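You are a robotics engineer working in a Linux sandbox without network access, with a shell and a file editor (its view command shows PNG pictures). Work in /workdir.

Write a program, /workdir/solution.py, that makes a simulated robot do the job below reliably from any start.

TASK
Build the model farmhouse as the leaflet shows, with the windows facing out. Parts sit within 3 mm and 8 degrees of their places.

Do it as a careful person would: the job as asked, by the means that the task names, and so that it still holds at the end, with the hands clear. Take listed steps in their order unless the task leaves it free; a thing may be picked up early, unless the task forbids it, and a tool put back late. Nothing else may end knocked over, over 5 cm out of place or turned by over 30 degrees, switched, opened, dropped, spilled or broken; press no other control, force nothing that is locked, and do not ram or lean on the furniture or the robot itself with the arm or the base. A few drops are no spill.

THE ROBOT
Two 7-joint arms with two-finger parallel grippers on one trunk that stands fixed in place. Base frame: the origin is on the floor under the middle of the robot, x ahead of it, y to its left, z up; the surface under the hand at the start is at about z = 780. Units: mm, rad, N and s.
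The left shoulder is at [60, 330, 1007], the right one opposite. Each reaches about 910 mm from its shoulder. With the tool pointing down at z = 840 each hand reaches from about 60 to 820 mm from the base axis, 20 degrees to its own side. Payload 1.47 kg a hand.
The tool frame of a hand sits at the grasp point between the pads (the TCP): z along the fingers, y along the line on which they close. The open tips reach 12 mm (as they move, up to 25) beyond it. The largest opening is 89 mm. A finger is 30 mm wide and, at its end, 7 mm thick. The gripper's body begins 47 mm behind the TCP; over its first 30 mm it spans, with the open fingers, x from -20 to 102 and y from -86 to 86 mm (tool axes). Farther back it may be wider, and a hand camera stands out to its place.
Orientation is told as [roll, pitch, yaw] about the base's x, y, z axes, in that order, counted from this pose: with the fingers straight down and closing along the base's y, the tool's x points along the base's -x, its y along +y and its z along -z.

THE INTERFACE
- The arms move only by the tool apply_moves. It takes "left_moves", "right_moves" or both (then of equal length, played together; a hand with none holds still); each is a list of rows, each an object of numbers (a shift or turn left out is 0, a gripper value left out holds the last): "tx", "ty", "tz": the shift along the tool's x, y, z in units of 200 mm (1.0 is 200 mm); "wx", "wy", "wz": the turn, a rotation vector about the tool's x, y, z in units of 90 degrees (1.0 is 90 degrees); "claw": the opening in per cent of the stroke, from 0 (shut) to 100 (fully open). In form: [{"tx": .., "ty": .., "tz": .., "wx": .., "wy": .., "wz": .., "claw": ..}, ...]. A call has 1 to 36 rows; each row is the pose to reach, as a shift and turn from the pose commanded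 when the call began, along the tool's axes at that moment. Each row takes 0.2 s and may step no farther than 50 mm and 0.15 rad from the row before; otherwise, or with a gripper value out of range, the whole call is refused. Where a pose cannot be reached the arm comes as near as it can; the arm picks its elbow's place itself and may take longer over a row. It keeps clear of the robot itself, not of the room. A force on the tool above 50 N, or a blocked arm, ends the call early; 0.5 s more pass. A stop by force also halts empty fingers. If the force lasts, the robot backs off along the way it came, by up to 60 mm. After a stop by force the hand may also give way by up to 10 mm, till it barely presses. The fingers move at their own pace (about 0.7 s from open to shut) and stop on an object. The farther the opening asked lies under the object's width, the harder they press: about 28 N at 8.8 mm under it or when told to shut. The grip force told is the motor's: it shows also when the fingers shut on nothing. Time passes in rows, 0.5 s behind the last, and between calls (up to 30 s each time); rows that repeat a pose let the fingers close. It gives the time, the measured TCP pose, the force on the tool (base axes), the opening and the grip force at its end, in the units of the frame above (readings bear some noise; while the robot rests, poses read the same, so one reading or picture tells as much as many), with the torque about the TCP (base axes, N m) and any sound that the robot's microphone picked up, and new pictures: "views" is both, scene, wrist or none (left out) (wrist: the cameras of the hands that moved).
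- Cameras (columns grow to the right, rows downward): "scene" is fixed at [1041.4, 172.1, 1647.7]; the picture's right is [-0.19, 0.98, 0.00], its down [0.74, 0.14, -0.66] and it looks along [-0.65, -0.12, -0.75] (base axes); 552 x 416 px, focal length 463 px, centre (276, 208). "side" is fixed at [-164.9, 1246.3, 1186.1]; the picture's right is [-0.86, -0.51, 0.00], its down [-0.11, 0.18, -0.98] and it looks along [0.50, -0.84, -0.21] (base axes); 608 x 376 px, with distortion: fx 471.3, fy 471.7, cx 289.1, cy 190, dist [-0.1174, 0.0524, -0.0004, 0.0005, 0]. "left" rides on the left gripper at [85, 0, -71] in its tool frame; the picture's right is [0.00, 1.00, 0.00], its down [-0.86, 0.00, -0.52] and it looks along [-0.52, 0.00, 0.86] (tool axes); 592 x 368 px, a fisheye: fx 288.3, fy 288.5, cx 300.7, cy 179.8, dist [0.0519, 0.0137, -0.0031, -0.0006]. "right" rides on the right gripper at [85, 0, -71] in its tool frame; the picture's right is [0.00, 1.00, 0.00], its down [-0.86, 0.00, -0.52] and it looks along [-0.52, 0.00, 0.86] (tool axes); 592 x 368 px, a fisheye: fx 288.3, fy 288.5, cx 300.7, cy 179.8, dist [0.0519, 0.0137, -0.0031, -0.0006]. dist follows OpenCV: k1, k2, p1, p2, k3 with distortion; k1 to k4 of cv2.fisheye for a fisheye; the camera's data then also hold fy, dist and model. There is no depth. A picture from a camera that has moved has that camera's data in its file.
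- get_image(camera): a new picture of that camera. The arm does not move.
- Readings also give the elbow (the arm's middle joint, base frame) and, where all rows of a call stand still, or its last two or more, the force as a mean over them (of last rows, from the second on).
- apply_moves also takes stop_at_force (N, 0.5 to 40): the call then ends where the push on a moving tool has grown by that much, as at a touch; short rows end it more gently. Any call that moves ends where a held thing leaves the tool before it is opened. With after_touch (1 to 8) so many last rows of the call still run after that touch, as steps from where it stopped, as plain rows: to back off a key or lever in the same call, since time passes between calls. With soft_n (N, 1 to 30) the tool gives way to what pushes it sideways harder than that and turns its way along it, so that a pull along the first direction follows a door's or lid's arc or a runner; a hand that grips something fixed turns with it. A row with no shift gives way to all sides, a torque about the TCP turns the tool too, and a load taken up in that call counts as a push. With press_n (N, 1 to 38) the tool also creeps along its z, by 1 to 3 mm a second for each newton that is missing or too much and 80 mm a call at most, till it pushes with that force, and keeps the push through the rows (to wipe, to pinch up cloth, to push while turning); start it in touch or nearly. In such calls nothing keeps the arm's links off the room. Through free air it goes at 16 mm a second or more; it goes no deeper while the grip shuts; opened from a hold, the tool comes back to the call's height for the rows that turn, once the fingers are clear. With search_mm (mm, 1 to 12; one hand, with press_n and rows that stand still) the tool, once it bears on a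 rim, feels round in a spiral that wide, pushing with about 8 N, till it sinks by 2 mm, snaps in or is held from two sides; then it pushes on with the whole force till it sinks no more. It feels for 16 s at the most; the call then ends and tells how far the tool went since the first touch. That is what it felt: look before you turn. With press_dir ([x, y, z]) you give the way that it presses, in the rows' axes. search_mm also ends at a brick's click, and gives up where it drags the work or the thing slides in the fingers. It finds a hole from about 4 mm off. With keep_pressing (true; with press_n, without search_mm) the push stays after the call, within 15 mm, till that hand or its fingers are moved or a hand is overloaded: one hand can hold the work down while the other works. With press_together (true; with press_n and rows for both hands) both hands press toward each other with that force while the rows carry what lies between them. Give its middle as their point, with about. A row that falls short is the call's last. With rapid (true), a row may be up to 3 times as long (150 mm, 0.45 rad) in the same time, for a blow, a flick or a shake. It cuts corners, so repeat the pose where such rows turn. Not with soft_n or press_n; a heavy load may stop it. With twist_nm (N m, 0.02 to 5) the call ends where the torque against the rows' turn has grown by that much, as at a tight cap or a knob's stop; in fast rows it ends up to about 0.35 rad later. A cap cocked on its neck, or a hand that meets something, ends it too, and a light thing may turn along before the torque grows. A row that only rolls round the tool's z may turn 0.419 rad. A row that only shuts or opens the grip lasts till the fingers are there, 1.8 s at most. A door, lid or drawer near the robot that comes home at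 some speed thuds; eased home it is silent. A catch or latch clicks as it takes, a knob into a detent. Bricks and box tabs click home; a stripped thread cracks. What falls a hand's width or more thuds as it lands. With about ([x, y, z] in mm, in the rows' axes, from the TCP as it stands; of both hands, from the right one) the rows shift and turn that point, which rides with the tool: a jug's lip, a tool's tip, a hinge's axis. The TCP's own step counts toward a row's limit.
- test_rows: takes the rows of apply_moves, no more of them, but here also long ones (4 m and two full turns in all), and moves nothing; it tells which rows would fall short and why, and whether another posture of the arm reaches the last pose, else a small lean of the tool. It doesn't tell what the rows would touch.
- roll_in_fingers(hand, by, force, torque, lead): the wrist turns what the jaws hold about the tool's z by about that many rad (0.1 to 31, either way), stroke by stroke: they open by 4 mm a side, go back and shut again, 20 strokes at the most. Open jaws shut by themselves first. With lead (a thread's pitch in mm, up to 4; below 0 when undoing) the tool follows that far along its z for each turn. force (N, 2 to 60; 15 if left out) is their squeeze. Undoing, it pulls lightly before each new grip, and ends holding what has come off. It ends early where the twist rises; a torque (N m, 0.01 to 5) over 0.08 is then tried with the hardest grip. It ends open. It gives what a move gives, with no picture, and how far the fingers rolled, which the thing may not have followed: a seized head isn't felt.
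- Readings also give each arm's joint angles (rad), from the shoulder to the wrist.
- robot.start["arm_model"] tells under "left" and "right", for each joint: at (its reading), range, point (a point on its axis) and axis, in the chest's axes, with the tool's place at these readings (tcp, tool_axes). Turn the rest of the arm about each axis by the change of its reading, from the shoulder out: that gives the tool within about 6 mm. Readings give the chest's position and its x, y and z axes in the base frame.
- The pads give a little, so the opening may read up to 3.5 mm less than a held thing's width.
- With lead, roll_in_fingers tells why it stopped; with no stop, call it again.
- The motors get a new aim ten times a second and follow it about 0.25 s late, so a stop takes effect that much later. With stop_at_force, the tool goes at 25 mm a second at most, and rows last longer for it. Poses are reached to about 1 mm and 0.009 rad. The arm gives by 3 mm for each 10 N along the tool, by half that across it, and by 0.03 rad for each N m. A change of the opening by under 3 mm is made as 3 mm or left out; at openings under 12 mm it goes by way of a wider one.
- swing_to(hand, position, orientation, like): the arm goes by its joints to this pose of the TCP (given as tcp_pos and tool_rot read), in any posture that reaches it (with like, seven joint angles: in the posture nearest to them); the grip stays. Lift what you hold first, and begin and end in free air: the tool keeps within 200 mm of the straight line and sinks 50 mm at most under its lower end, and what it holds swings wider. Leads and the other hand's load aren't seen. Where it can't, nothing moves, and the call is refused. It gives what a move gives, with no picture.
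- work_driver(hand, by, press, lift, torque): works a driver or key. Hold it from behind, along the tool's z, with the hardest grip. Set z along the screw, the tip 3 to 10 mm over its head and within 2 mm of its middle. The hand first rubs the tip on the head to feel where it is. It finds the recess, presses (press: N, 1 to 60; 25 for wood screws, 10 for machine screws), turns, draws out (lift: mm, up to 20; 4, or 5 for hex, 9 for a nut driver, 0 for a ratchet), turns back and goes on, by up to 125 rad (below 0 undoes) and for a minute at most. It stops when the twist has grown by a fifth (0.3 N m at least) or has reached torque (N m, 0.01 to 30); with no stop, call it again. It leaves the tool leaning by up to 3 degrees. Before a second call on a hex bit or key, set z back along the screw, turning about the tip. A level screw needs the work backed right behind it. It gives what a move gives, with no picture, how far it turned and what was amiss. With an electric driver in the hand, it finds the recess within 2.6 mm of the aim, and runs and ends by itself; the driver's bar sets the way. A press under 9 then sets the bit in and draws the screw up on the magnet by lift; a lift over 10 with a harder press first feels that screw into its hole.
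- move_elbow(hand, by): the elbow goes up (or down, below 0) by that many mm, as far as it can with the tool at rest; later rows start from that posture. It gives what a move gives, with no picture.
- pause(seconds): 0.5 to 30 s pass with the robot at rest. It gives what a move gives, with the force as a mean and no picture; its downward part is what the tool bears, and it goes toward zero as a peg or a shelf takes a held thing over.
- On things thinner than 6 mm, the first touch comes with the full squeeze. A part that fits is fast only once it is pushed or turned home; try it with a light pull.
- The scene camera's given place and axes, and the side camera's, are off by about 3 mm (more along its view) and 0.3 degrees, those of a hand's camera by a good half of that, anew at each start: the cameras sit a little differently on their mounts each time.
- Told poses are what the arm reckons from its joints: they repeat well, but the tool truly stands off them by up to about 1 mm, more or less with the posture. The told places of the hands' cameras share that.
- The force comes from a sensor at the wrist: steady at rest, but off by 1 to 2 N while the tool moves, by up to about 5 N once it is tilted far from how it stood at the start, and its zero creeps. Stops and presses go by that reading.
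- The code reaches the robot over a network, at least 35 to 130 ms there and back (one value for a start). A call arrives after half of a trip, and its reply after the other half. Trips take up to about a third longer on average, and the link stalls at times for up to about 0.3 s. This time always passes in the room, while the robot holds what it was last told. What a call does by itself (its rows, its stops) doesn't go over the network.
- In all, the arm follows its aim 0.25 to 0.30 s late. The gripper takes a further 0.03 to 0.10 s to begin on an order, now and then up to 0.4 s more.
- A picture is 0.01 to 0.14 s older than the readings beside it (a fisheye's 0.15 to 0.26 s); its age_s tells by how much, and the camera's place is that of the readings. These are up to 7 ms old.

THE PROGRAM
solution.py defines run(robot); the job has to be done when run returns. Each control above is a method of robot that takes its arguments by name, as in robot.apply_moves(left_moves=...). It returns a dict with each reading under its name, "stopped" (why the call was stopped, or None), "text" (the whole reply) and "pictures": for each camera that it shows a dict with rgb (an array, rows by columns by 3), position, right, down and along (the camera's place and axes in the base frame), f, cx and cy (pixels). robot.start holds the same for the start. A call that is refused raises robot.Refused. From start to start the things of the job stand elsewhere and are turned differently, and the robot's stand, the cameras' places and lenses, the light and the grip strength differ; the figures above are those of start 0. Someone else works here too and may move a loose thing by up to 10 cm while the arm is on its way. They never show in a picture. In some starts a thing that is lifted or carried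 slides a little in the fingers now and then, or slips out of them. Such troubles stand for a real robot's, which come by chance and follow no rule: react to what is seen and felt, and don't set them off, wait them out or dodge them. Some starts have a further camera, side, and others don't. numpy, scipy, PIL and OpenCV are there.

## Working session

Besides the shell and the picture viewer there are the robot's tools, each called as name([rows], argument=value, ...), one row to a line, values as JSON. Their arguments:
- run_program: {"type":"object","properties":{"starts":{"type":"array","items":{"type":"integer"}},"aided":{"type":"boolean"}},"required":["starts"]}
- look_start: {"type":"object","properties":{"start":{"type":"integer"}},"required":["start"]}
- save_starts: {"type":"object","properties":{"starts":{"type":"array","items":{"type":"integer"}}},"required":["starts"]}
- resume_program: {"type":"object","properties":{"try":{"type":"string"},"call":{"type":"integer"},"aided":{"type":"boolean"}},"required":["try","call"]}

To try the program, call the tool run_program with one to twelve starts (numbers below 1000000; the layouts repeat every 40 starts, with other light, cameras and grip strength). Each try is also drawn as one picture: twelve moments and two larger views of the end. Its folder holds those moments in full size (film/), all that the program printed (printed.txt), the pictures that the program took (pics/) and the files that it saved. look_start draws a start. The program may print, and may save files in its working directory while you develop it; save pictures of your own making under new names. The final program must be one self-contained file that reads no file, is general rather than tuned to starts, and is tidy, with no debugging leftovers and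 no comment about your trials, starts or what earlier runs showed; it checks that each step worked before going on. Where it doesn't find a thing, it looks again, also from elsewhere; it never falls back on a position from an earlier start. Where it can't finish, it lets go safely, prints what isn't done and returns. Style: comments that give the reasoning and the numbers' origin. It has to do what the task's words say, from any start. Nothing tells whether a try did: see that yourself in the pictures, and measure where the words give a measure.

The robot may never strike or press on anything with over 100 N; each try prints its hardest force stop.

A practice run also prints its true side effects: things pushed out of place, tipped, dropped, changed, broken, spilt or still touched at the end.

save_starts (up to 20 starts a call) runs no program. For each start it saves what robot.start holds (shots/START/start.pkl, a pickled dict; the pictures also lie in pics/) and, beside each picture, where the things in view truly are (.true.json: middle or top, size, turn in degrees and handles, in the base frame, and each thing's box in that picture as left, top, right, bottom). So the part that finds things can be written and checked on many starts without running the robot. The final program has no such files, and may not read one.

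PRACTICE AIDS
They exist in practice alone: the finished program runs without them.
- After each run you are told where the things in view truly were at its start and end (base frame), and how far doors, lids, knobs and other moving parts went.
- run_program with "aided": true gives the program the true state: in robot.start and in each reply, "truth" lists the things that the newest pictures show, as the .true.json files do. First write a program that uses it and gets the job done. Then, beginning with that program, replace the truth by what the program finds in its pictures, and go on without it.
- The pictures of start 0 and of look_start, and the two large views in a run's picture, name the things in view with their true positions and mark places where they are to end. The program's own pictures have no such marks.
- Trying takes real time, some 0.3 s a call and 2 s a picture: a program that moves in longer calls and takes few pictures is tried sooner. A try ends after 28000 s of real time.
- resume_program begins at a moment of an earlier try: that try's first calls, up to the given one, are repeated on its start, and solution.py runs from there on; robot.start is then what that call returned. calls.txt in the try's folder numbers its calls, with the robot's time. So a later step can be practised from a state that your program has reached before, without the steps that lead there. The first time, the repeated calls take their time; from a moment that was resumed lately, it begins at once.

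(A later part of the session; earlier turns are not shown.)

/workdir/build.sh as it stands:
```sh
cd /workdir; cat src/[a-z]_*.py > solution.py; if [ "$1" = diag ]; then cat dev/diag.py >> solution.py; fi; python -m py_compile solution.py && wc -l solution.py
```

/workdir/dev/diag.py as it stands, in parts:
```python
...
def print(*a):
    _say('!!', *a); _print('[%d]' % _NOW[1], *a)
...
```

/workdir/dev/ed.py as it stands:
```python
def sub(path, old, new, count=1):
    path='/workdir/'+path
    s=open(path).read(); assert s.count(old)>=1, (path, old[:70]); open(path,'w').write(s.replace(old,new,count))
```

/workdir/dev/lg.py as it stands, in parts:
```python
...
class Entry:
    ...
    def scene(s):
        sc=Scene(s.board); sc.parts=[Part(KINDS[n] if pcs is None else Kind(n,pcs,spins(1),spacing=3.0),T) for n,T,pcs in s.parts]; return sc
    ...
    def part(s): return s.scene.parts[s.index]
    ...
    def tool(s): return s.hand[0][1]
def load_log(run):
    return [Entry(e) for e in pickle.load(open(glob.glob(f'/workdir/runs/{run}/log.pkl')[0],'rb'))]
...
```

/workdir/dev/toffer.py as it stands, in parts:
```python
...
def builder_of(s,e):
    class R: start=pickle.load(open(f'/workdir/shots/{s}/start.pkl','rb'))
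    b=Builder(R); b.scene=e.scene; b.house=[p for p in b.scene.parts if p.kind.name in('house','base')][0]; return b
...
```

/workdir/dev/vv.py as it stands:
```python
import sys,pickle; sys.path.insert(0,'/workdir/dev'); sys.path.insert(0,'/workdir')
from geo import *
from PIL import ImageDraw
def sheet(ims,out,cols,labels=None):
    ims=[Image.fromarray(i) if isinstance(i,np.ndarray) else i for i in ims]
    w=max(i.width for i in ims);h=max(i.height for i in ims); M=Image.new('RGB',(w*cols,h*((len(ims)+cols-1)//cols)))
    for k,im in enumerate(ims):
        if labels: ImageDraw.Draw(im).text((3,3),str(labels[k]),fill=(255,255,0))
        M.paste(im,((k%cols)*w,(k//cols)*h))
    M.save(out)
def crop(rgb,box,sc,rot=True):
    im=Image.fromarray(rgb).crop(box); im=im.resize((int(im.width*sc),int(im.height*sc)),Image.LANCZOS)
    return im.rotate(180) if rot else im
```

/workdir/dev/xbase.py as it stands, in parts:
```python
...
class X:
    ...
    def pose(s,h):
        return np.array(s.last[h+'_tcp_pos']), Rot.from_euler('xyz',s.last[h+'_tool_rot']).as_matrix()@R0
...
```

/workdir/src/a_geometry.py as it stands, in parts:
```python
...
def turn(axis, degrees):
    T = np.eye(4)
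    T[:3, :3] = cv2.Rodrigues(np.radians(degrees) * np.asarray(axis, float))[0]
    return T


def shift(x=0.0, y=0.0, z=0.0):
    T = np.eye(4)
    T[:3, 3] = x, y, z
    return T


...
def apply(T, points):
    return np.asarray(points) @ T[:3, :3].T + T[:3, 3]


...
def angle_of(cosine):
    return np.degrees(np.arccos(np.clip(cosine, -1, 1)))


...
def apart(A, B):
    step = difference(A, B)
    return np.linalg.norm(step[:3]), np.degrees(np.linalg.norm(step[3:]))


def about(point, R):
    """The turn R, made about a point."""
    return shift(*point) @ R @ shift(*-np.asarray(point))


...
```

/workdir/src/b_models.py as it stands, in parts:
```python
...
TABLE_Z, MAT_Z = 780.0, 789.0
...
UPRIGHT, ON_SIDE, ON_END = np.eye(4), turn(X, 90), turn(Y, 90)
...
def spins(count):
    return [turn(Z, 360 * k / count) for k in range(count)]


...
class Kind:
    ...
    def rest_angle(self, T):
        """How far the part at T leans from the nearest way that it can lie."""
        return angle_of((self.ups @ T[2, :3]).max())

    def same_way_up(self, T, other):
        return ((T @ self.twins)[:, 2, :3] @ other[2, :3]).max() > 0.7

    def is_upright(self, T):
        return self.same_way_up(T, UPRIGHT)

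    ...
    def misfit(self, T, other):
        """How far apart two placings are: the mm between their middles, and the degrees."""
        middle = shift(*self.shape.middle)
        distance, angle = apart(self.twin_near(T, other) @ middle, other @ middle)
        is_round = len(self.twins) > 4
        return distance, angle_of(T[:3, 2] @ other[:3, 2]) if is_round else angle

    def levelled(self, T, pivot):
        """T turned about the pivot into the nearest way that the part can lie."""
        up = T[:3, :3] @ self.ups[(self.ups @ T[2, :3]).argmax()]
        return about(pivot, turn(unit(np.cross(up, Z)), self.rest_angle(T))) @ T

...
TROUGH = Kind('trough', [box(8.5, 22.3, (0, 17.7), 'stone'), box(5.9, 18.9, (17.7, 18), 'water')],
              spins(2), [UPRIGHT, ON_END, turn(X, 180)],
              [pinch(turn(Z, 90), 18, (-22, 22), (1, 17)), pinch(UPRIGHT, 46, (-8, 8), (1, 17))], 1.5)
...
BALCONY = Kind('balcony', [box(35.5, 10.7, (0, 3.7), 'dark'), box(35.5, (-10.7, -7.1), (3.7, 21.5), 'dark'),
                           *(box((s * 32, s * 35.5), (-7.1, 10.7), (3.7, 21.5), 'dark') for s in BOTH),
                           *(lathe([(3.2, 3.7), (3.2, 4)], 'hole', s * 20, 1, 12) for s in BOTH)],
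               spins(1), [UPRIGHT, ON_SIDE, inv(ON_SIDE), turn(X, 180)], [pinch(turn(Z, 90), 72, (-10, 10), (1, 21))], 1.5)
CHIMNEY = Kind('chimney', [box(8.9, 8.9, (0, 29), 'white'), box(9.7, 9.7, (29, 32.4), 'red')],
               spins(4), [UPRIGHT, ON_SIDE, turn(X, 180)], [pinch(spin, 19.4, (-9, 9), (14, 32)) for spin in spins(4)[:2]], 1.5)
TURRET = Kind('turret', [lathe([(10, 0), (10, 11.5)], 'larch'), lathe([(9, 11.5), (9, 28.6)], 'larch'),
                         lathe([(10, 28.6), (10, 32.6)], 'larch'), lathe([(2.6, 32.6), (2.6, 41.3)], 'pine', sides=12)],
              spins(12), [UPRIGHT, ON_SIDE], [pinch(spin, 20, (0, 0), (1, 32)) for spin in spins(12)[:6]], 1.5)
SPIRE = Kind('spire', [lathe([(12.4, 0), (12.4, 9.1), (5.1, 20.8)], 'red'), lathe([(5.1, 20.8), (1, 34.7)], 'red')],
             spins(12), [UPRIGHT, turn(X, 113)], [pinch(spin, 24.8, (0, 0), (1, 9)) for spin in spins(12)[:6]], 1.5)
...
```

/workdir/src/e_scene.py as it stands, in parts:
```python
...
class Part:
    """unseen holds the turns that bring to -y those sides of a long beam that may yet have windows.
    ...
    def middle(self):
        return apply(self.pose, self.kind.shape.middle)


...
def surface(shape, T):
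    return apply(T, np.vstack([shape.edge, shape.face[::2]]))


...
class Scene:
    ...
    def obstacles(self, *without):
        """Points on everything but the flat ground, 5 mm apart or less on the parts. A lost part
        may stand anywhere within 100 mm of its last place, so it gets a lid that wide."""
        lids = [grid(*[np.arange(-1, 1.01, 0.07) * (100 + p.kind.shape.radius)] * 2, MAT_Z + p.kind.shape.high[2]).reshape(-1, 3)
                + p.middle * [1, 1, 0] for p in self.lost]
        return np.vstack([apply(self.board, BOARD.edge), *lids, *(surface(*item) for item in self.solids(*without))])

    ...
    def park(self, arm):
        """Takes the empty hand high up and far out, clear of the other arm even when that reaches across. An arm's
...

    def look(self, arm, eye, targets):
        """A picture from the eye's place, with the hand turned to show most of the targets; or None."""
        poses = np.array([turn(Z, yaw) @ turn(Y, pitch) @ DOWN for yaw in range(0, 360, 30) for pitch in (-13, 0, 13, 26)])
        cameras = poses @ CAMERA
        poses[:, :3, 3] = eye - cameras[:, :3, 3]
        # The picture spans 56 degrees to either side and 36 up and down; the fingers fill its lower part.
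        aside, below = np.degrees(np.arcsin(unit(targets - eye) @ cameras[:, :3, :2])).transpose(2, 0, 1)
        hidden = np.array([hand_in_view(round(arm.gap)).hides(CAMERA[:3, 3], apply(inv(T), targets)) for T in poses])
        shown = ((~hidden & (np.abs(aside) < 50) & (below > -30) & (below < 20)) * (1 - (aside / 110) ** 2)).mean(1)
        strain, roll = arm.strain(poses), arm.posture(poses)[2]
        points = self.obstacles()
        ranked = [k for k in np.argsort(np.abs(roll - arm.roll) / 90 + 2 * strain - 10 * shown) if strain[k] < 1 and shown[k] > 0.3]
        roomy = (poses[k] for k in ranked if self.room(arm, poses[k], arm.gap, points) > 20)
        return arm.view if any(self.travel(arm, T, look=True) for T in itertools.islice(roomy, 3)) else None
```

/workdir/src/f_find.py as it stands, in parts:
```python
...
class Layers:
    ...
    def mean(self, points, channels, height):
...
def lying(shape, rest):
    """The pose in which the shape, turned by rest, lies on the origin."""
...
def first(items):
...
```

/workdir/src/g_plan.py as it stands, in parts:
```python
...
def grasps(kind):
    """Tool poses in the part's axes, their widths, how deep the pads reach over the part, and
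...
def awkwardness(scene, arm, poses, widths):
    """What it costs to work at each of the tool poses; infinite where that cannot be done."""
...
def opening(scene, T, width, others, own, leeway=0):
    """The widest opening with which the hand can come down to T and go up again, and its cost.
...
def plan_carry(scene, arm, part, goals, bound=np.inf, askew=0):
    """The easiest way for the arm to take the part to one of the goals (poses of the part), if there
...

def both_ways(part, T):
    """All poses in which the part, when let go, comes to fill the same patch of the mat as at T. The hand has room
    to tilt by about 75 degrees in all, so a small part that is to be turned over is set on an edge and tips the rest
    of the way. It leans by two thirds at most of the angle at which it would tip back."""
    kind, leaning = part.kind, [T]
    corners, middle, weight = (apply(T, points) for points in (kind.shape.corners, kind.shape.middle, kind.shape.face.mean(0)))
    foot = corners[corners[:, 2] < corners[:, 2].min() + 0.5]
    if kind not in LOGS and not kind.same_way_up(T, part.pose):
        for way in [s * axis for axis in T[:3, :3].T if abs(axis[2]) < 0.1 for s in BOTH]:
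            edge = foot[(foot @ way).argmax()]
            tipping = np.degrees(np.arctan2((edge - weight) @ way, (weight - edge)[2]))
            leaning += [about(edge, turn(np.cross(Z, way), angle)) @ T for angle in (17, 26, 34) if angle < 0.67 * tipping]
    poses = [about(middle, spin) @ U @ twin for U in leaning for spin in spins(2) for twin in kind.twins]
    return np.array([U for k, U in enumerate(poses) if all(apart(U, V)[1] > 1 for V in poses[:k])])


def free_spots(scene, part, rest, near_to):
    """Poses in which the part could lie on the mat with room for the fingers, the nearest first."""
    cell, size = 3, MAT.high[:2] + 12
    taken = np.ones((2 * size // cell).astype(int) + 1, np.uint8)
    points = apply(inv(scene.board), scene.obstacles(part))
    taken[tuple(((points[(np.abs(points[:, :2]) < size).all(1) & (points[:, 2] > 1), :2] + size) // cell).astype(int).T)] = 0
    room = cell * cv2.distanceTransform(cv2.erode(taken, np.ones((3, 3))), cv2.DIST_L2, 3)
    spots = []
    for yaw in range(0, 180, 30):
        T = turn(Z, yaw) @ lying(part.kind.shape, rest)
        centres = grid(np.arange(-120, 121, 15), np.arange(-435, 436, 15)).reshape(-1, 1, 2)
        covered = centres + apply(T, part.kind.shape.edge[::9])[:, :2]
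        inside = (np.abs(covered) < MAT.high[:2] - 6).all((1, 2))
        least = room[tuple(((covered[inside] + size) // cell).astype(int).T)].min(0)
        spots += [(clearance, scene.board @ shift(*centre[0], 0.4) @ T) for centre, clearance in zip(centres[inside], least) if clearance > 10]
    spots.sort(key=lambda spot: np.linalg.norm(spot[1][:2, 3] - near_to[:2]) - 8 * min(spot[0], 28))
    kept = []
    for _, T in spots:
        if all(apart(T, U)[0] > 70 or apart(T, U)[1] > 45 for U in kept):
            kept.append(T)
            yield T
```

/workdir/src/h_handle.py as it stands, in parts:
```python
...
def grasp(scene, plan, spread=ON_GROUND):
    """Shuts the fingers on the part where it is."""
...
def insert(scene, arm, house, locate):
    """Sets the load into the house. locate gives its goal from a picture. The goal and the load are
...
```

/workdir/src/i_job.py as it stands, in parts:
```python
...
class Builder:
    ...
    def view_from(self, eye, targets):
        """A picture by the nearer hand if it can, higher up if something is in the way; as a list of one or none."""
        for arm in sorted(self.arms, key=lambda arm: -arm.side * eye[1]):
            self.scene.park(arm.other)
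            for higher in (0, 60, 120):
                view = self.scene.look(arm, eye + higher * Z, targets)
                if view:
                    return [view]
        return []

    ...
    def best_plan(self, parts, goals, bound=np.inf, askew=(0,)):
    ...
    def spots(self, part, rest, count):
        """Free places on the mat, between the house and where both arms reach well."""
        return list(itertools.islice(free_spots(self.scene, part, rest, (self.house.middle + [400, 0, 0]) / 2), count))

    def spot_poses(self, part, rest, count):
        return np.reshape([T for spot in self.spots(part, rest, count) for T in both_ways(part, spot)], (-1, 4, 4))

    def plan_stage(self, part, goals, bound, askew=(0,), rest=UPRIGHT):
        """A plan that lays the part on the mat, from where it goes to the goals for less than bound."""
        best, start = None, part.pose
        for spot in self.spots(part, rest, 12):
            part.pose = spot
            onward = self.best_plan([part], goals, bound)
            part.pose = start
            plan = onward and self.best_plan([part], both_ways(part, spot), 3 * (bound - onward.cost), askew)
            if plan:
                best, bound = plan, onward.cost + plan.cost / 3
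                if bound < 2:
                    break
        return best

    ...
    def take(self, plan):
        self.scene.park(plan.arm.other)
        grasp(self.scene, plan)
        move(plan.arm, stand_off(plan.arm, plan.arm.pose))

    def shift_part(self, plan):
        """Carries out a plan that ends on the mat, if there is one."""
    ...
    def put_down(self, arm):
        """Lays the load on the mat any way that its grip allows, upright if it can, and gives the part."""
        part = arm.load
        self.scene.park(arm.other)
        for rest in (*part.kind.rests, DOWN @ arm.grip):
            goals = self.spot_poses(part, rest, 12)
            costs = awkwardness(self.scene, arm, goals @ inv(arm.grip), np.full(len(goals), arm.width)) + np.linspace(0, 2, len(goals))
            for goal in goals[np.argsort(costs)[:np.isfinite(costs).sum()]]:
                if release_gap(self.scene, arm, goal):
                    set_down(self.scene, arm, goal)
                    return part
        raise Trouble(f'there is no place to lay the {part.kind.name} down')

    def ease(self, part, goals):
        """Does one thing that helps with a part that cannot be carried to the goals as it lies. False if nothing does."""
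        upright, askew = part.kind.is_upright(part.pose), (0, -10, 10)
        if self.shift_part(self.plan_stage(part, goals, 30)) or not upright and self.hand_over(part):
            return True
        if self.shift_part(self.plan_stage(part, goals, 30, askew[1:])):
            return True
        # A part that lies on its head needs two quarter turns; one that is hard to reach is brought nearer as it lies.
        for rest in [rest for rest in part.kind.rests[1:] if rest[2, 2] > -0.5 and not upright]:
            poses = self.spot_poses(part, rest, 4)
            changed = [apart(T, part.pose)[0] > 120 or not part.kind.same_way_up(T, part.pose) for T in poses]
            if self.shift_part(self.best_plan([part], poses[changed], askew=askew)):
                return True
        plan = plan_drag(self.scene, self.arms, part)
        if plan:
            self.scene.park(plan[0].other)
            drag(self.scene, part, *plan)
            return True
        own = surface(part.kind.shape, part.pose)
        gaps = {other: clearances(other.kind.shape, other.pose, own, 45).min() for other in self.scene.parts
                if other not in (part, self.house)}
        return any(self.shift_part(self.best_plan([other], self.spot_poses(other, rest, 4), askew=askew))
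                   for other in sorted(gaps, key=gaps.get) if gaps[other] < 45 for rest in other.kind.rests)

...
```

View /tmp/a.png

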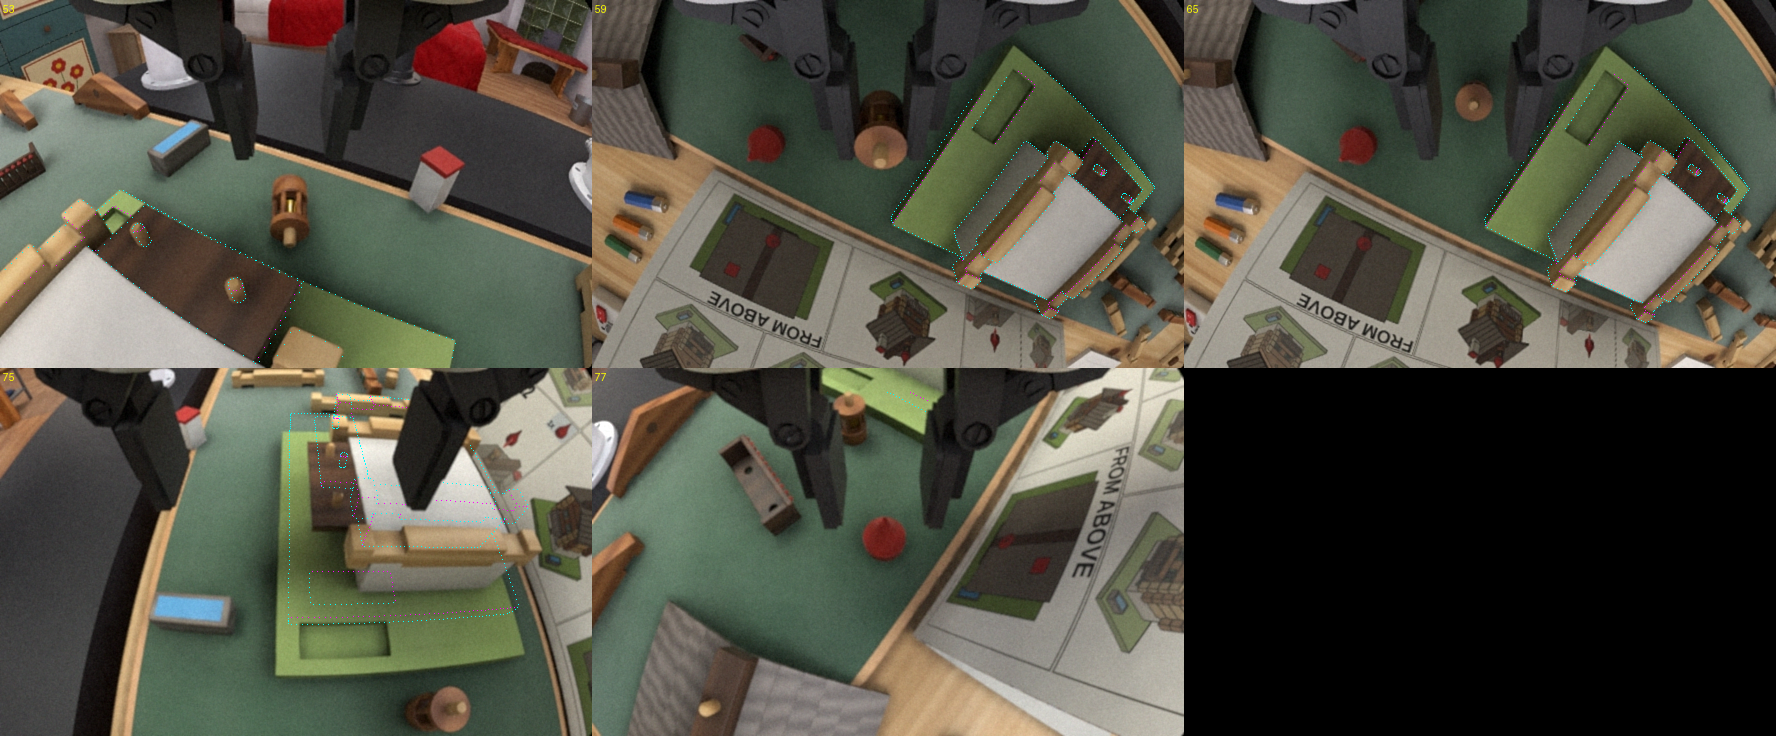

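```bash
cd /workdir; cat dev/ed.py; cat dev/t_ease.py; python - <<'E'
import sys; sys.path.insert(0,'dev')
from ed import sub
# flips are spots of their own
sub('src/g_plan.py','''def both_ways(part, T):
    """All poses in which the part, when let go, comes to fill the same patch of the mat as at T. The hand has room''','''def landings(part, T):
    """All poses from which the part, when let go, comes to lie as at T. The hand has room''')
sub('src/g_plan.py','''    corners, middle, weight = (apply(T, points) for points in (kind.shape.corners, kind.shape.middle, kind.shape.face.mean(0)))
''','''    corners, weight = apply(T, kind.shape.corners), apply(T, kind.shape.face.mean(0))
''')
sub('src/g_plan.py','''    poses = [about(middle, spin) @ U @ twin for U in leaning for spin in spins(2) for twin in kind.twins]
    return np.array([U for k, U in enumerate(poses) if all(apart(U, V)[1] > 1 for V in poses[:k])])
''','''    return np.concatenate([U @ kind.twins for U in leaning])
''')
sub('src/g_plan.py','''    """Poses in which the part could lie on the mat with room for the fingers, the nearest first."""''','''    """Places on the mat with room for the part and the fingers, the nearest first. Each is
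    a pose and, if that is different, the same turned end for end."""''')
sub('src/g_plan.py','''            kept.append(T)
            yield T''','''            kept.append(T)
            turned = about(apply(T, part.kind.shape.middle), turn(Z, 180)) @ T
            yield [T, turned] if part.kind.misfit(turned, T)[1] > 45 else [T]''')
sub('src/i_job.py','''        return list(itertools.islice(free_spots(self.scene, part, rest, (self.house.middle + [400, 0, 0]) / 2), count))''',
'''        places = free_spots(self.scene, part, rest, (self.house.middle + [400, 0, 0]) / 2)
        return [T for poses in itertools.islice(places, count) for T in poses]''')
sub('src/i_job.py','for T in both_ways(part, spot)]','for T in landings(part, spot)]')
sub('src/i_job.py','self.best_plan([part], both_ways(part, spot), 3','self.best_plan([part], landings(part, spot), 3')
sub('src/i_job.py','''        # A part that lies on its head needs two quarter turns; one that is hard to reach is brought nearer as it lies.
        for rest in [rest for rest in part.kind.rests[1:] if rest[2, 2] > -0.5 and not upright]:
            poses = self.spot_poses(part, rest, 4)
            changed = [apart(T, part.pose)[0] > 120 or not part.kind.same_way_up(T, part.pose) for T in poses]
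            if self.shift_part(self.best_plan([part], poses[changed], askew=askew)):
                return True
''','''        # A part that lies on its head, points the wrong way or is hard to reach is first laid on its side:
        # so that one hand can stand it up from there or, failing that, just nearer.
        sides = [rest for rest in part.kind.rests[1:] if rest[2, 2] > -0.5 and not upright]
        if any(self.shift_part(self.plan_stage(part, self.spot_poses(part, UPRIGHT, 6), 30, askew, rest)) for rest in sides):
            return True
        for poses in (self.spot_poses(part, rest, 4) for rest in sides):
            changed = [apart(T, part.pose)[0] > 120 or not part.kind.same_way_up(T, part.pose) for T in poses]
            if self.shift_part(self.best_plan([part], poses[changed], askew=askew)):
                return True
''')
# posture reset for the working arm
sub('src/e_scene.py','''    def look(self, arm, eye, targets):''','''    def make_ready(self, arm):
        """Gets the other arm out of the way, and sets this one's posture right if it has drifted far."""
        self.park(arm.other)
        if abs(arm.swivel) > 90 and not arm.load:
            self.park(arm)

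    def look(self, arm, eye, targets):''')
sub('src/i_job.py','''            self.scene.park(arm.other)
            for higher''','''            self.scene.make_ready(arm)
            for higher''')
sub('src/i_job.py','''        self.scene.park(plan.arm.other)
        grasp(''','''        self.scene.make_ready(plan.arm)
        grasp(''')
sub('src/i_job.py','''        part = arm.load
        self.scene.park(arm.other)
''','''        part = arm.load
        self.scene.make_ready(arm)
''')
sub('src/i_job.py','''self.scene.park(plan[0].other)''','''self.scene.make_ready(plan[0])''')
E
sed -i 's/both_ways/landings/' dev/t_lab.py dev/t_ease.py; grep -n "both_ways" -r src dev/*.py; bash build.sh diag
```

```text
def sub(path, old, new, count=1):
    path='/workdir/'+path
    s=open(path).read(); assert s.count(old)>=1, (path, old[:70]); open(path,'w').write(s.replace(old,new,count))

def _build(self):
    self.begin(); self.search()
    for arm in self.arms: self.scene.park(arm); _say('swivel', arm.swivel)
    goals = self.goals(*[s for s in STEPS if s[0] is GABLE][0])
    part = [p for p in self.scene.parts if p.kind is GABLE and not p.kind.is_upright(p.pose)][0]
    for part in (part, [p for p in self.scene.parts if p.kind is LONG][0], [p for p in self.scene.parts if p.kind is SHORT][1]):
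        plan = plan_drag(self.scene, self.arms, part); _say('plan', plan is not None)
        if plan: self.scene.park(plan[0].other); drag(self.scene, part, *plan); self.search()
    for n in range(5):
        for arm in self.arms:
            if arm.load: self.put_down(arm)
        if self.scene.lost: self.search()
        part = [p for p in self.scene.parts if p.kind is GABLE and not p.kind.is_upright(p.pose)]
        if not part: break
        try: _say('eased', self.ease(part[0], goals))
        except Trouble as t: print(t); self.back_off()
Builder.build = _build
2078 solution.py
```

```bash
cd /workdir; cat > /tmp/t2.py <<'E'
import sys; sys.path.insert(0,'/workdir/dev')
from toffer import *
L=load_log('022_start15'); e=[e for e in L if e.call==77][0]; b=builder_of(15,e); sc=b.scene
part=[p for p in sc.parts if p.kind is SPIRE][0]
goals=b.house.pose @ shift(0,0,150) @ SPIRE.twins
def fake(plan):
    if plan:
        T=plan.part.pose@plan.tool@plan.lean; U=plan.goal@plan.tool
        plan.part.pose=plan.part.kind.levelled(plan.goal,plan.goal[:3,3])
        print('    ',plan.arm.name,plan.part.kind.name,'cost %.1f tilt %.0f/%.0f'%(plan.cost,angle_of(-T[2,2]),angle_of(-U[2,2])),plan.part.middle.round(),plan.part.pose[:3,2].round(2),'t %.0f'%(time.process_time()-t0))
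    return bool(plan)
b.shift_part=fake; b.hand_over=lambda p: False
for xy in ((293,-5),(500,-200)):
  for yaw in range(0,360,60):
    part.pose=shift(*xy,MAT_Z)@turn(Z,yaw)@lying(SPIRE.shape,SPIRE.rests[1]); print(xy,yaw,part.pose[:3,2].round(2)); t0=time.process_time()
    for n in range(4):
        if SPIRE.is_upright(part.pose): break
        if not b.ease(part,goals): print('     stuck'); break
E
python /tmp/t2.py
```

```text
(293, -5) 0 [ 0.   -0.92 -0.39]
     right spire cost 0.5 tilt 7/7 [ 474. -150.  797.] [ 0.8  -0.46 -0.39] t 4
     right spire cost 0.2 tilt 7/7 [279. -14. 798.] [ 0.8  -0.46 -0.39] t 8
     right spire cost 0.3 tilt 8/8 [ 474. -150.  797.] [ 0.8  -0.46 -0.39] t 12
     right spire cost 0.2 tilt 7/7 [279. -14. 798.] [ 0.8  -0.46 -0.39] t 16
(293, -5) 60 [ 0.8  -0.46 -0.39]
     right spire cost 0.3 tilt 7/7 [ 474. -150.  797.] [ 0.8  -0.46 -0.39] t 4
     right spire cost 0.2 tilt 7/7 [279. -14. 798.] [ 0.8  -0.46 -0.39] t 7
     right spire cost 0.3 tilt 8/8 [ 474. -150.  797.] [ 0.8  -0.46 -0.39] t 11
     right spire cost 0.2 tilt 7/7 [279. -14. 798.] [ 0.8  -0.46 -0.39] t 15
(293, -5) 120 [ 0.8   0.46 -0.39]
     right spire cost 0.7 tilt 8/8 [ 474. -150.  797.] [-0.8   0.46 -0.39] t 4
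     right spire cost 0.2 tilt 7/7 [279. -14. 798.] [-0.8   0.46 -0.39] t 8
     right spire cost 0.2 tilt 7/7 [ 474. -150.  797.] [-0.8   0.46 -0.39] t 11
     right spire cost 0.2 tilt 7/7 [279. -14. 798.] [-0.8   0.46 -0.39] t 15
(293, -5) 180 [ 0.    0.92 -0.39]
     right spire cost 0.5 tilt 8/8 [ 474. -150.  797.] [-0.8   0.46 -0.39] t 4
     right spire cost 0.2 tilt 7/7 [279. -14. 798.] [-0.8   0.46 -0.39] t 8
     right spire cost 0.2 tilt 7/7 [ 474. -150.  797.] [-0.8   0.46 -0.39] t 11
     right spire cost 0.2 tilt 7/7 [279. -14. 798.] [-0.8   0.46 -0.39] t 15
(293, -5) 240 [-0.8   0.46 -0.39]
     right spire cost 2.3 tilt 8/8 [ 474. -150.  797.] [-0.8   0.46 -0.39] t 4
     right spire cost 0.2 tilt 7/7 [279. -14. 798.] [-0.8   0.46 -0.39] t 8
     right spire cost 0.2 tilt 7/7 [ 474. -150.  797.] [-0.8   0.46 -0.39] t 12
     right spire cost 0.2 tilt 7/7 [279. -14. 798.] [-0.8   0.46 -0.39] t 15
(293, -5) 300 [-0.8  -0.46 -0.39]
     right spire cost 3.0 tilt 8/8 [ 474. -150.  797.] [-0.8   0.46 -0.39] t 4
     right spire cost 0.2 tilt 7/7 [279. -14. 798.] [-0.8   0.46 -0.39] t 7
     right spire cost 0.2 tilt 7/7 [ 474. -150.  797.] [-0.8   0.46 -0.39] t 11
     right spire cost 0.2 tilt 7/7 [279. -14. 798.] [-0.8   0.46 -0.39] t 15
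(500, -200) 0 [ 0.   -0.92 -0.39]Traceback (most recent call last):
  File "/workdir/src/d_arm.py", line 93, in can_follow
    return 'every row is in reach' in self.robot.test_rows(**self.rows(np.asarray(poses)[picked]))['text']
                                      ^^^^^^^^^^^^^^^^^^^^
AttributeError: type object 'R' has no attribute 'test_rows'

During handling of the above exception, another exception occurred:

Traceback (most recent call last):
  File "/tmp/t2.py", line 18, in <module>
    if not b.ease(part,goals): print('     stuck'); break
           ~~~~~~^^^^^^^^^^^^
  File "/workdir/src/i_job.py", line 227, in ease
    self.scene.make_ready(plan[0])
    ~~~~~~~~~~~~~~~~~~~~~^^^^^^^^^
  File "/workdir/src/e_scene.py", line 164, in make_ready
    self.park(arm.other)
    ~~~~~~~~~^^^^^^^^^^^
  File "/workdir/src/e_scene.py", line 151, in park
    if apart(arm.pose, spot)[0] > 30 and not any(self.travel(arm, T) for T in poses[:4]):
                                             ~~~^^^^^^^^^^^^^^^^^^^^^^^^^^^^^^^^^^^^^^^^
  File "/workdir/src/e_scene.py", line 151, in <genexpr>
    if apart(arm.pose, spot)[0] > 30 and not any(self.travel(arm, T) for T in poses[:4]):
                                                 ~~~~~~~~~~~^^^^^^^^
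  File "/workdir/src/e_scene.py", line 137, in travel
    poses = self.route(arm, goal, arm.gap if gap is None else gap)
  File "/workdir/src/e_scene.py", line 131, in route
    and clear(poses) and arm.can_follow(poses)):
                         ~~~~~~~~~~~~~~^^^^^^^
  File "/workdir/src/d_arm.py", line 94, in can_follow
    except self.robot.Refused:
           ^^^^^^^^^^^^^^^^^^
AttributeError: type object 'R' has no attribute 'Refused'
```

```bash
cd /workdir; cat > /tmp/t3.py <<'E'
import sys; sys.path.insert(0,'/workdir/dev')
from toffer import *
L=load_log('022_start15'); e=[e for e in L if e.call==77][0]; b=builder_of(15,e); sc=b.scene
part=[p for p in sc.parts if p.kind is SPIRE][0]
for xy in ((290,-160),(474,-150),(400,-170)):
  for yaw in range(0,360,30):
    part.pose=shift(*xy,MAT_Z)@turn(Z,yaw)@lying(SPIRE.shape,SPIRE.rests[1])
    out=[]
    goals=b.spot_poses(part,UPRIGHT,6)
    for arm in b.arms:
        tools,widths,depths,flaws=grasps(SPIRE); picks=part.pose@tools
        c=awkwardness(sc,arm,picks,widths); ok=np.isfinite(c)
        pl=awkwardness(sc,arm,goals[:,None]@tools[ok],widths[ok])
        both=np.isfinite(pl).any(0)
        others=sc.obstacles(part); own=surface(SPIRE.shape,part.pose)
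        op=[opening(sc,T,24.8,others,own)[0] is not None for T in picks[ok][both]]
        p=plan_carry(sc,arm,part,goals)
        out.append((arm.name,int(ok.sum()),int(both.sum()),sum(op),p and round(p.cost,1)))
    print(xy,part.pose[:3,2].round(2),len(goals),out)
E
python /tmp/t3.py
```

```text
(290, -160) [ 0.   -0.92 -0.39] 936 [('left', 20, 0, 0, None), ('right', 17, 0, 0, None)]
(290, -160) [ 0.46 -0.8  -0.39] 936 [('left', 16, 0, 0, None), ('right', 22, 2, 0, None)]
(290, -160) [ 0.8  -0.46 -0.39] 936 [('left', 28, 0, 0, None), ('right', 4, 2, 0, None)]
(290, -160) [ 0.92 -0.   -0.39] 936 [('left', 30, 2, 0, None), ('right', 4, 2, 0, None)]
(290, -160) [ 0.8   0.46 -0.39] 936 [('left', 30, 2, 0, None), ('right', 4, 1, 0, None)]
(290, -160) [ 0.46  0.8  -0.39] 936 [('left', 30, 2, 0, None), ('right', 3, 1, 0, None)]
(290, -160) [ 0.    0.92 -0.39] 936 [('left', 15, 2, 0, None), ('right', 2, 1, 0, None)]
(290, -160) [-0.46  0.8  -0.39] 936 [('left', 8, 2, 0, None), ('right', 18, 2, 0, None)]
(290, -160) [-0.8   0.46 -0.39] 936 [('left', 24, 2, 0, None), ('right', 20, 0, 0, None)]
(290, -160) [-0.92  0.   -0.39] 936 [('left', 30, 2, 0, None), ('right', 24, 0, 0, None)]
(290, -160) [-0.8  -0.46 -0.39] 936 [('left', 30, 2, 0, None), ('right', 17, 0, 0, None)]
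(290, -160) [-0.46 -0.8  -0.39] 936 [('left', 30, 2, 0, None), ('right', 12, 0, 0, None)]
(474, -150) [ 0.   -0.92 -0.39] 936 [('left', 26, 0, 0, None), ('right', 30, 2, 0, None)]
(474, -150) [ 0.46 -0.8  -0.39] 936 [('left', 14, 0, 0, None), ('right', 30, 2, 0, None)]
(474, -150) [ 0.8  -0.46 -0.39] 936 [('left', 26, 0, 0, None), ('right', 30, 2, 0, None)]
(474, -150) [ 0.92 -0.   -0.39] 936 [('left', 26, 0, 0, None), ('right', 30, 2, 0, None)]
(474, -150) [ 0.8   0.46 -0.39] 936 [('left', 30, 2, 0, None), ('right', 11, 1, 0, None)]
(474, -150) [ 0.46  0.8  -0.39] 936 [('left', 22, 2, 0, None), ('right', 20, 1, 0, None)]
(474, -150) [ 0.    0.92 -0.39] 936 [('left', 10, 2, 0, None), ('right', 30, 2, 0, None)]
(474, -150) [-0.46  0.8  -0.39] 936 [('left', 5, 0, 0, None), ('right', 30, 2, 0, None)]
(474, -150) [-0.8   0.46 -0.39] 936 [('left', 10, 2, 0, None), ('right', 30, 2, 0, None)]
(474, -150) [-0.92  0.   -0.39] 936 [('left', 10, 2, 0, None), ('right', 30, 2, 0, None)]
(474, -150) [-0.8  -0.46 -0.39] 936 [('left', 30, 2, 0, None), ('right', 15, 2, 0, None)]
(474, -150) [-0.46 -0.8  -0.39] 936 [('left', 28, 0, 0, None), ('right', 18, 2, 0, None)]
(400, -170) [ 0.   -0.92 -0.39] 936 [('left', 26, 0, 0, None), ('right', 30, 2, 0, None)]
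(400, -170) [ 0.46 -0.8  -0.39] 936 [('left', 6, 0, 0, None), ('right', 30, 2, 0, None)]
(400, -170) [ 0.8  -0.46 -0.39] 936 [('left', 26, 0, 0, None), ('right', 30, 2, 0, None)]
(400, -170) [ 0.92 -0.   -0.39] 936 [('left', 28, 0, 0, None), ('right', 10, 2, 0, None)]
(400, -170) [ 0.8   0.46 -0.39] 936 [('left', 30, 2, 0, None), ('right', 5, 1, 0, None)]
(400, -170) [ 0.46  0.8  -0.39] 936 [('left', 24, 2, 0, None), ('right', 7, 1, 0, None)]
(400, -170) [ 0.    0.92 -0.39] 936 [('left', 16, 2, 0, None), ('right', 30, 2, 0, None)]
(400, -170) [-0.46  0.8  -0.39] 936 [('left', 3, 0, 0, None), ('right', 30, 2, 0, None)]
(400, -170) [-0.8   0.46 -0.39] 936 [('left', 12, 2, 0, None), ('right', 30, 2, 0, None)]
(400, -170) [-0.92  0.   -0.39] 936 [('left', 16, 2, 0, None), ('right', 26, 0, 0, None)]
(400, -170) [-0.8  -0.46 -0.39] 936 [('left', 30, 2, 0, None), ('right', 13, 0, 0, None)]
(400, -170) [-0.46 -0.8  -0.39] 936 [('left', 28, 0, 0, None), ('right', 14, 0, 0, None)]
```

```bash
cd /workdir; python - <<'E'
import sys; sys.path.insert(0,'dev')
from ed import sub
sub('src/g_plan.py','''of the way. It leans by two thirds at most of the angle at which it would tip back."""''','''of the way. It leans 11 degrees less, at least, than would make it tip back."""''')
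sub('src/g_plan.py','for angle in (17, 26, 34) if angle < 0.67 * tipping]','for angle in (17, 26, 34, 42) if angle < tipping - 11]')
E
python - <<'E'
import sys; sys.path.insert(0,'/workdir/dev')
from lib import *
for k in (SPIRE,TURRET,CHIMNEY,TROUGH,BALCONY):
    p=Part(k,turn(X,90)); L=landings(p,UPRIGHT); print(k.name,k.shape.face.mean(0).round(1),sorted({round(float(k.rest_angle(T))) for T in L}),len(L))
E
python /tmp/t3.py | head -24
```

```text
spire [-0.2 -0.1  9.5] [0, 17, 26, 34, 42] 168
turret [-0.1 -0.2 17.5] [0, 17] 60
chimney [-0.1 -0.  16.6] [0, 17] 16
trough [0.  0.6 8.9] [0, 17, 26, 34, 42] 26
balcony [-0.1 -2.5  8.2] [0, 17, 26, 34, 42] 15
(290, -160) [ 0.   -0.92 -0.39] 960 [('left', 20, 1, 1, None), ('right', 17, 0, 0, None)]
(290, -160) [ 0.46 -0.8  -0.39] 960 [('left', 16, 0, 0, None), ('right', 22, 2, 0, None)]
(290, -160) [ 0.8  -0.46 -0.39] 960 [('left', 28, 1, 1, None), ('right', 4, 4, 1, np.float64(7.2))]
(290, -160) [ 0.92 -0.   -0.39] 960 [('left', 30, 3, 1, None), ('right', 4, 4, 1, np.float64(8.3))]
(290, -160) [ 0.8   0.46 -0.39] 960 [('left', 30, 3, 1, None), ('right', 4, 2, 1, np.float64(6.1))]
(290, -160) [ 0.46  0.8  -0.39] 960 [('left', 30, 3, 1, None), ('right', 3, 2, 0, None)]
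(290, -160) [ 0.    0.92 -0.39] 960 [('left', 15, 2, 0, None), ('right', 2, 2, 1, np.float64(6.0))]
(290, -160) [-0.46  0.8  -0.39] 960 [('left', 8, 2, 0, None), ('right', 18, 4, 2, np.float64(6.9))]
(290, -160) [-0.8   0.46 -0.39] 960 [('left', 24, 3, 1, None), ('right', 20, 0, 0, None)]
(290, -160) [-0.92  0.   -0.39] 960 [('left', 30, 3, 1, None), ('right', 24, 0, 0, None)]
(290, -160) [-0.8  -0.46 -0.39] 960 [('left', 30, 3, 1, None), ('right', 17, 0, 0, None)]
(290, -160) [-0.46 -0.8  -0.39] 960 [('left', 30, 3, 1, None), ('right', 12, 0, 0, None)]
(474, -150) [ 0.   -0.92 -0.39] 960 [('left', 26, 0, 0, None), ('right', 30, 4, 2, np.float64(7.2))]
(474, -150) [ 0.46 -0.8  -0.39] 960 [('left', 14, 0, 0, None), ('right', 30, 4, 0, None)]
(474, -150) [ 0.8  -0.46 -0.39] 960 [('left', 26, 0, 0, None), ('right', 30, 4, 0, None)]
(474, -150) [ 0.92 -0.   -0.39] 960 [('left', 26, 0, 0, None), ('right', 30, 4, 0, None)]
(474, -150) [ 0.8   0.46 -0.39] 960 [('left', 30, 3, 0, None), ('right', 11, 2, 0, None)]
(474, -150) [ 0.46  0.8  -0.39] 960 [('left', 22, 3, 0, None), ('right', 20, 2, 0, None)]
(474, -150) [ 0.    0.92 -0.39] 960 [('left', 10, 3, 0, None), ('right', 30, 4, 0, None)]
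(474, -150) [-0.46  0.8  -0.39] 960 [('left', 5, 1, 1, None), ('right', 30, 4, 1, np.float64(9.3))]
(474, -150) [-0.8   0.46 -0.39] 960 [('left', 10, 3, 1, None), ('right', 30, 4, 2, np.float64(5.9))]
(474, -150) [-0.92  0.   -0.39] 960 [('left', 10, 3, 1, None), ('right', 30, 4, 2, np.float64(6.9))]
(474, -150) [-0.8  -0.46 -0.39] 960 [('left', 30, 3, 1, None), ('right', 15, 2, 0, None)]
(474, -150) [-0.46 -0.8  -0.39] 960 [('left', 28, 1, 1, None), ('right', 18, 2, 0, None)]
```

```bash
cd /workdir; sed -i 's/^b.shift_part=fake;/plan_drag_=plan_drag\nimport lib; lib.plan_drag=lambda *a: print("    drag?", plan_drag_(*a) is not None)\nb.shift_part=fake;/' /tmp/t2.py; sed -i 's/((293,-5),(500,-200))/((283,-5),(500,-200))/' /tmp/t2.py; timeout 560 python /tmp/t2.py
```

```text
(283, -5) 0 [ 0.   -0.92 -0.39]
     right spire cost 8.6 tilt 38/33 [ 457. -147.  815.] [ 0. -0.  1.] t 1
(283, -5) 60 [ 0.8  -0.46 -0.39]
     right spire cost 0.7 tilt 8/8 [ 474. -150.  797.] [-0.8   0.46 -0.39] t 4
     right spire cost 5.9 tilt 38/33 [ 457. -147.  815.] [ 0. -0.  1.] t 5
(283, -5) 120 [ 0.8   0.46 -0.39]
     right spire cost 0.6 tilt 8/8 [279. 121. 798.] [-0.8   0.46 -0.39] t 4
     right spire cost 5.9 tilt 38/33 [ 457. -147.  815.] [ 0. -0.  1.] t 5
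(283, -5) 180 [ 0.    0.92 -0.39]
     right spire cost 0.4 tilt 8/8 [279. 121. 798.] [-0.8   0.46 -0.39] t 4
     right spire cost 5.9 tilt 38/33 [ 457. -147.  815.] [ 0. -0.  1.] t 5
(283, -5) 240 [-0.8   0.46 -0.39]
     right spire cost 6.0 tilt 38/33 [ 457. -147.  815.] [ 0. -0.  1.] t 1
(283, -5) 300 [-0.8  -0.46 -0.39]
     right spire cost 8.0 tilt 38/33 [ 457. -147.  815.] [ 0. -0.  1.] t 1
(500, -200) 0 [ 0.   -0.92 -0.39]
    drag? True
     stuck
(500, -200) 60 [ 0.8  -0.46 -0.39]
     right spire cost 0.7 tilt 8/8 [ 474. -150.  797.] [-0.8   0.46 -0.39] t 4
     right spire cost 5.9 tilt 38/33 [ 457. -147.  815.] [ 0. -0.  1.] t 5
(500, -200) 120 [ 0.8   0.46 -0.39]
     left spire cost 2.0 tilt 7/7 [279. -14. 798.] [-0.8   0.46 -0.39] t 4
     right spire cost 6.0 tilt 38/33 [ 457. -147.  815.] [ 0. -0.  1.] t 5
(500, -200) 180 [ 0.    0.92 -0.39]
    drag? True
     stuck
(500, -200) 240 [-0.8   0.46 -0.39]
     right spire cost 6.8 tilt 38/33 [ 457. -147.  815.] [ 0. -0.  1.] t 1
(500, -200) 300 [-0.8  -0.46 -0.39]
     left spire cost 11.8 tilt 38/33 [ 337. -147.  815.] [ 0. -0.  1.] t 1
```

```bash
cd /workdir; bash build.sh diag
```

```text
2078 solution.py
```

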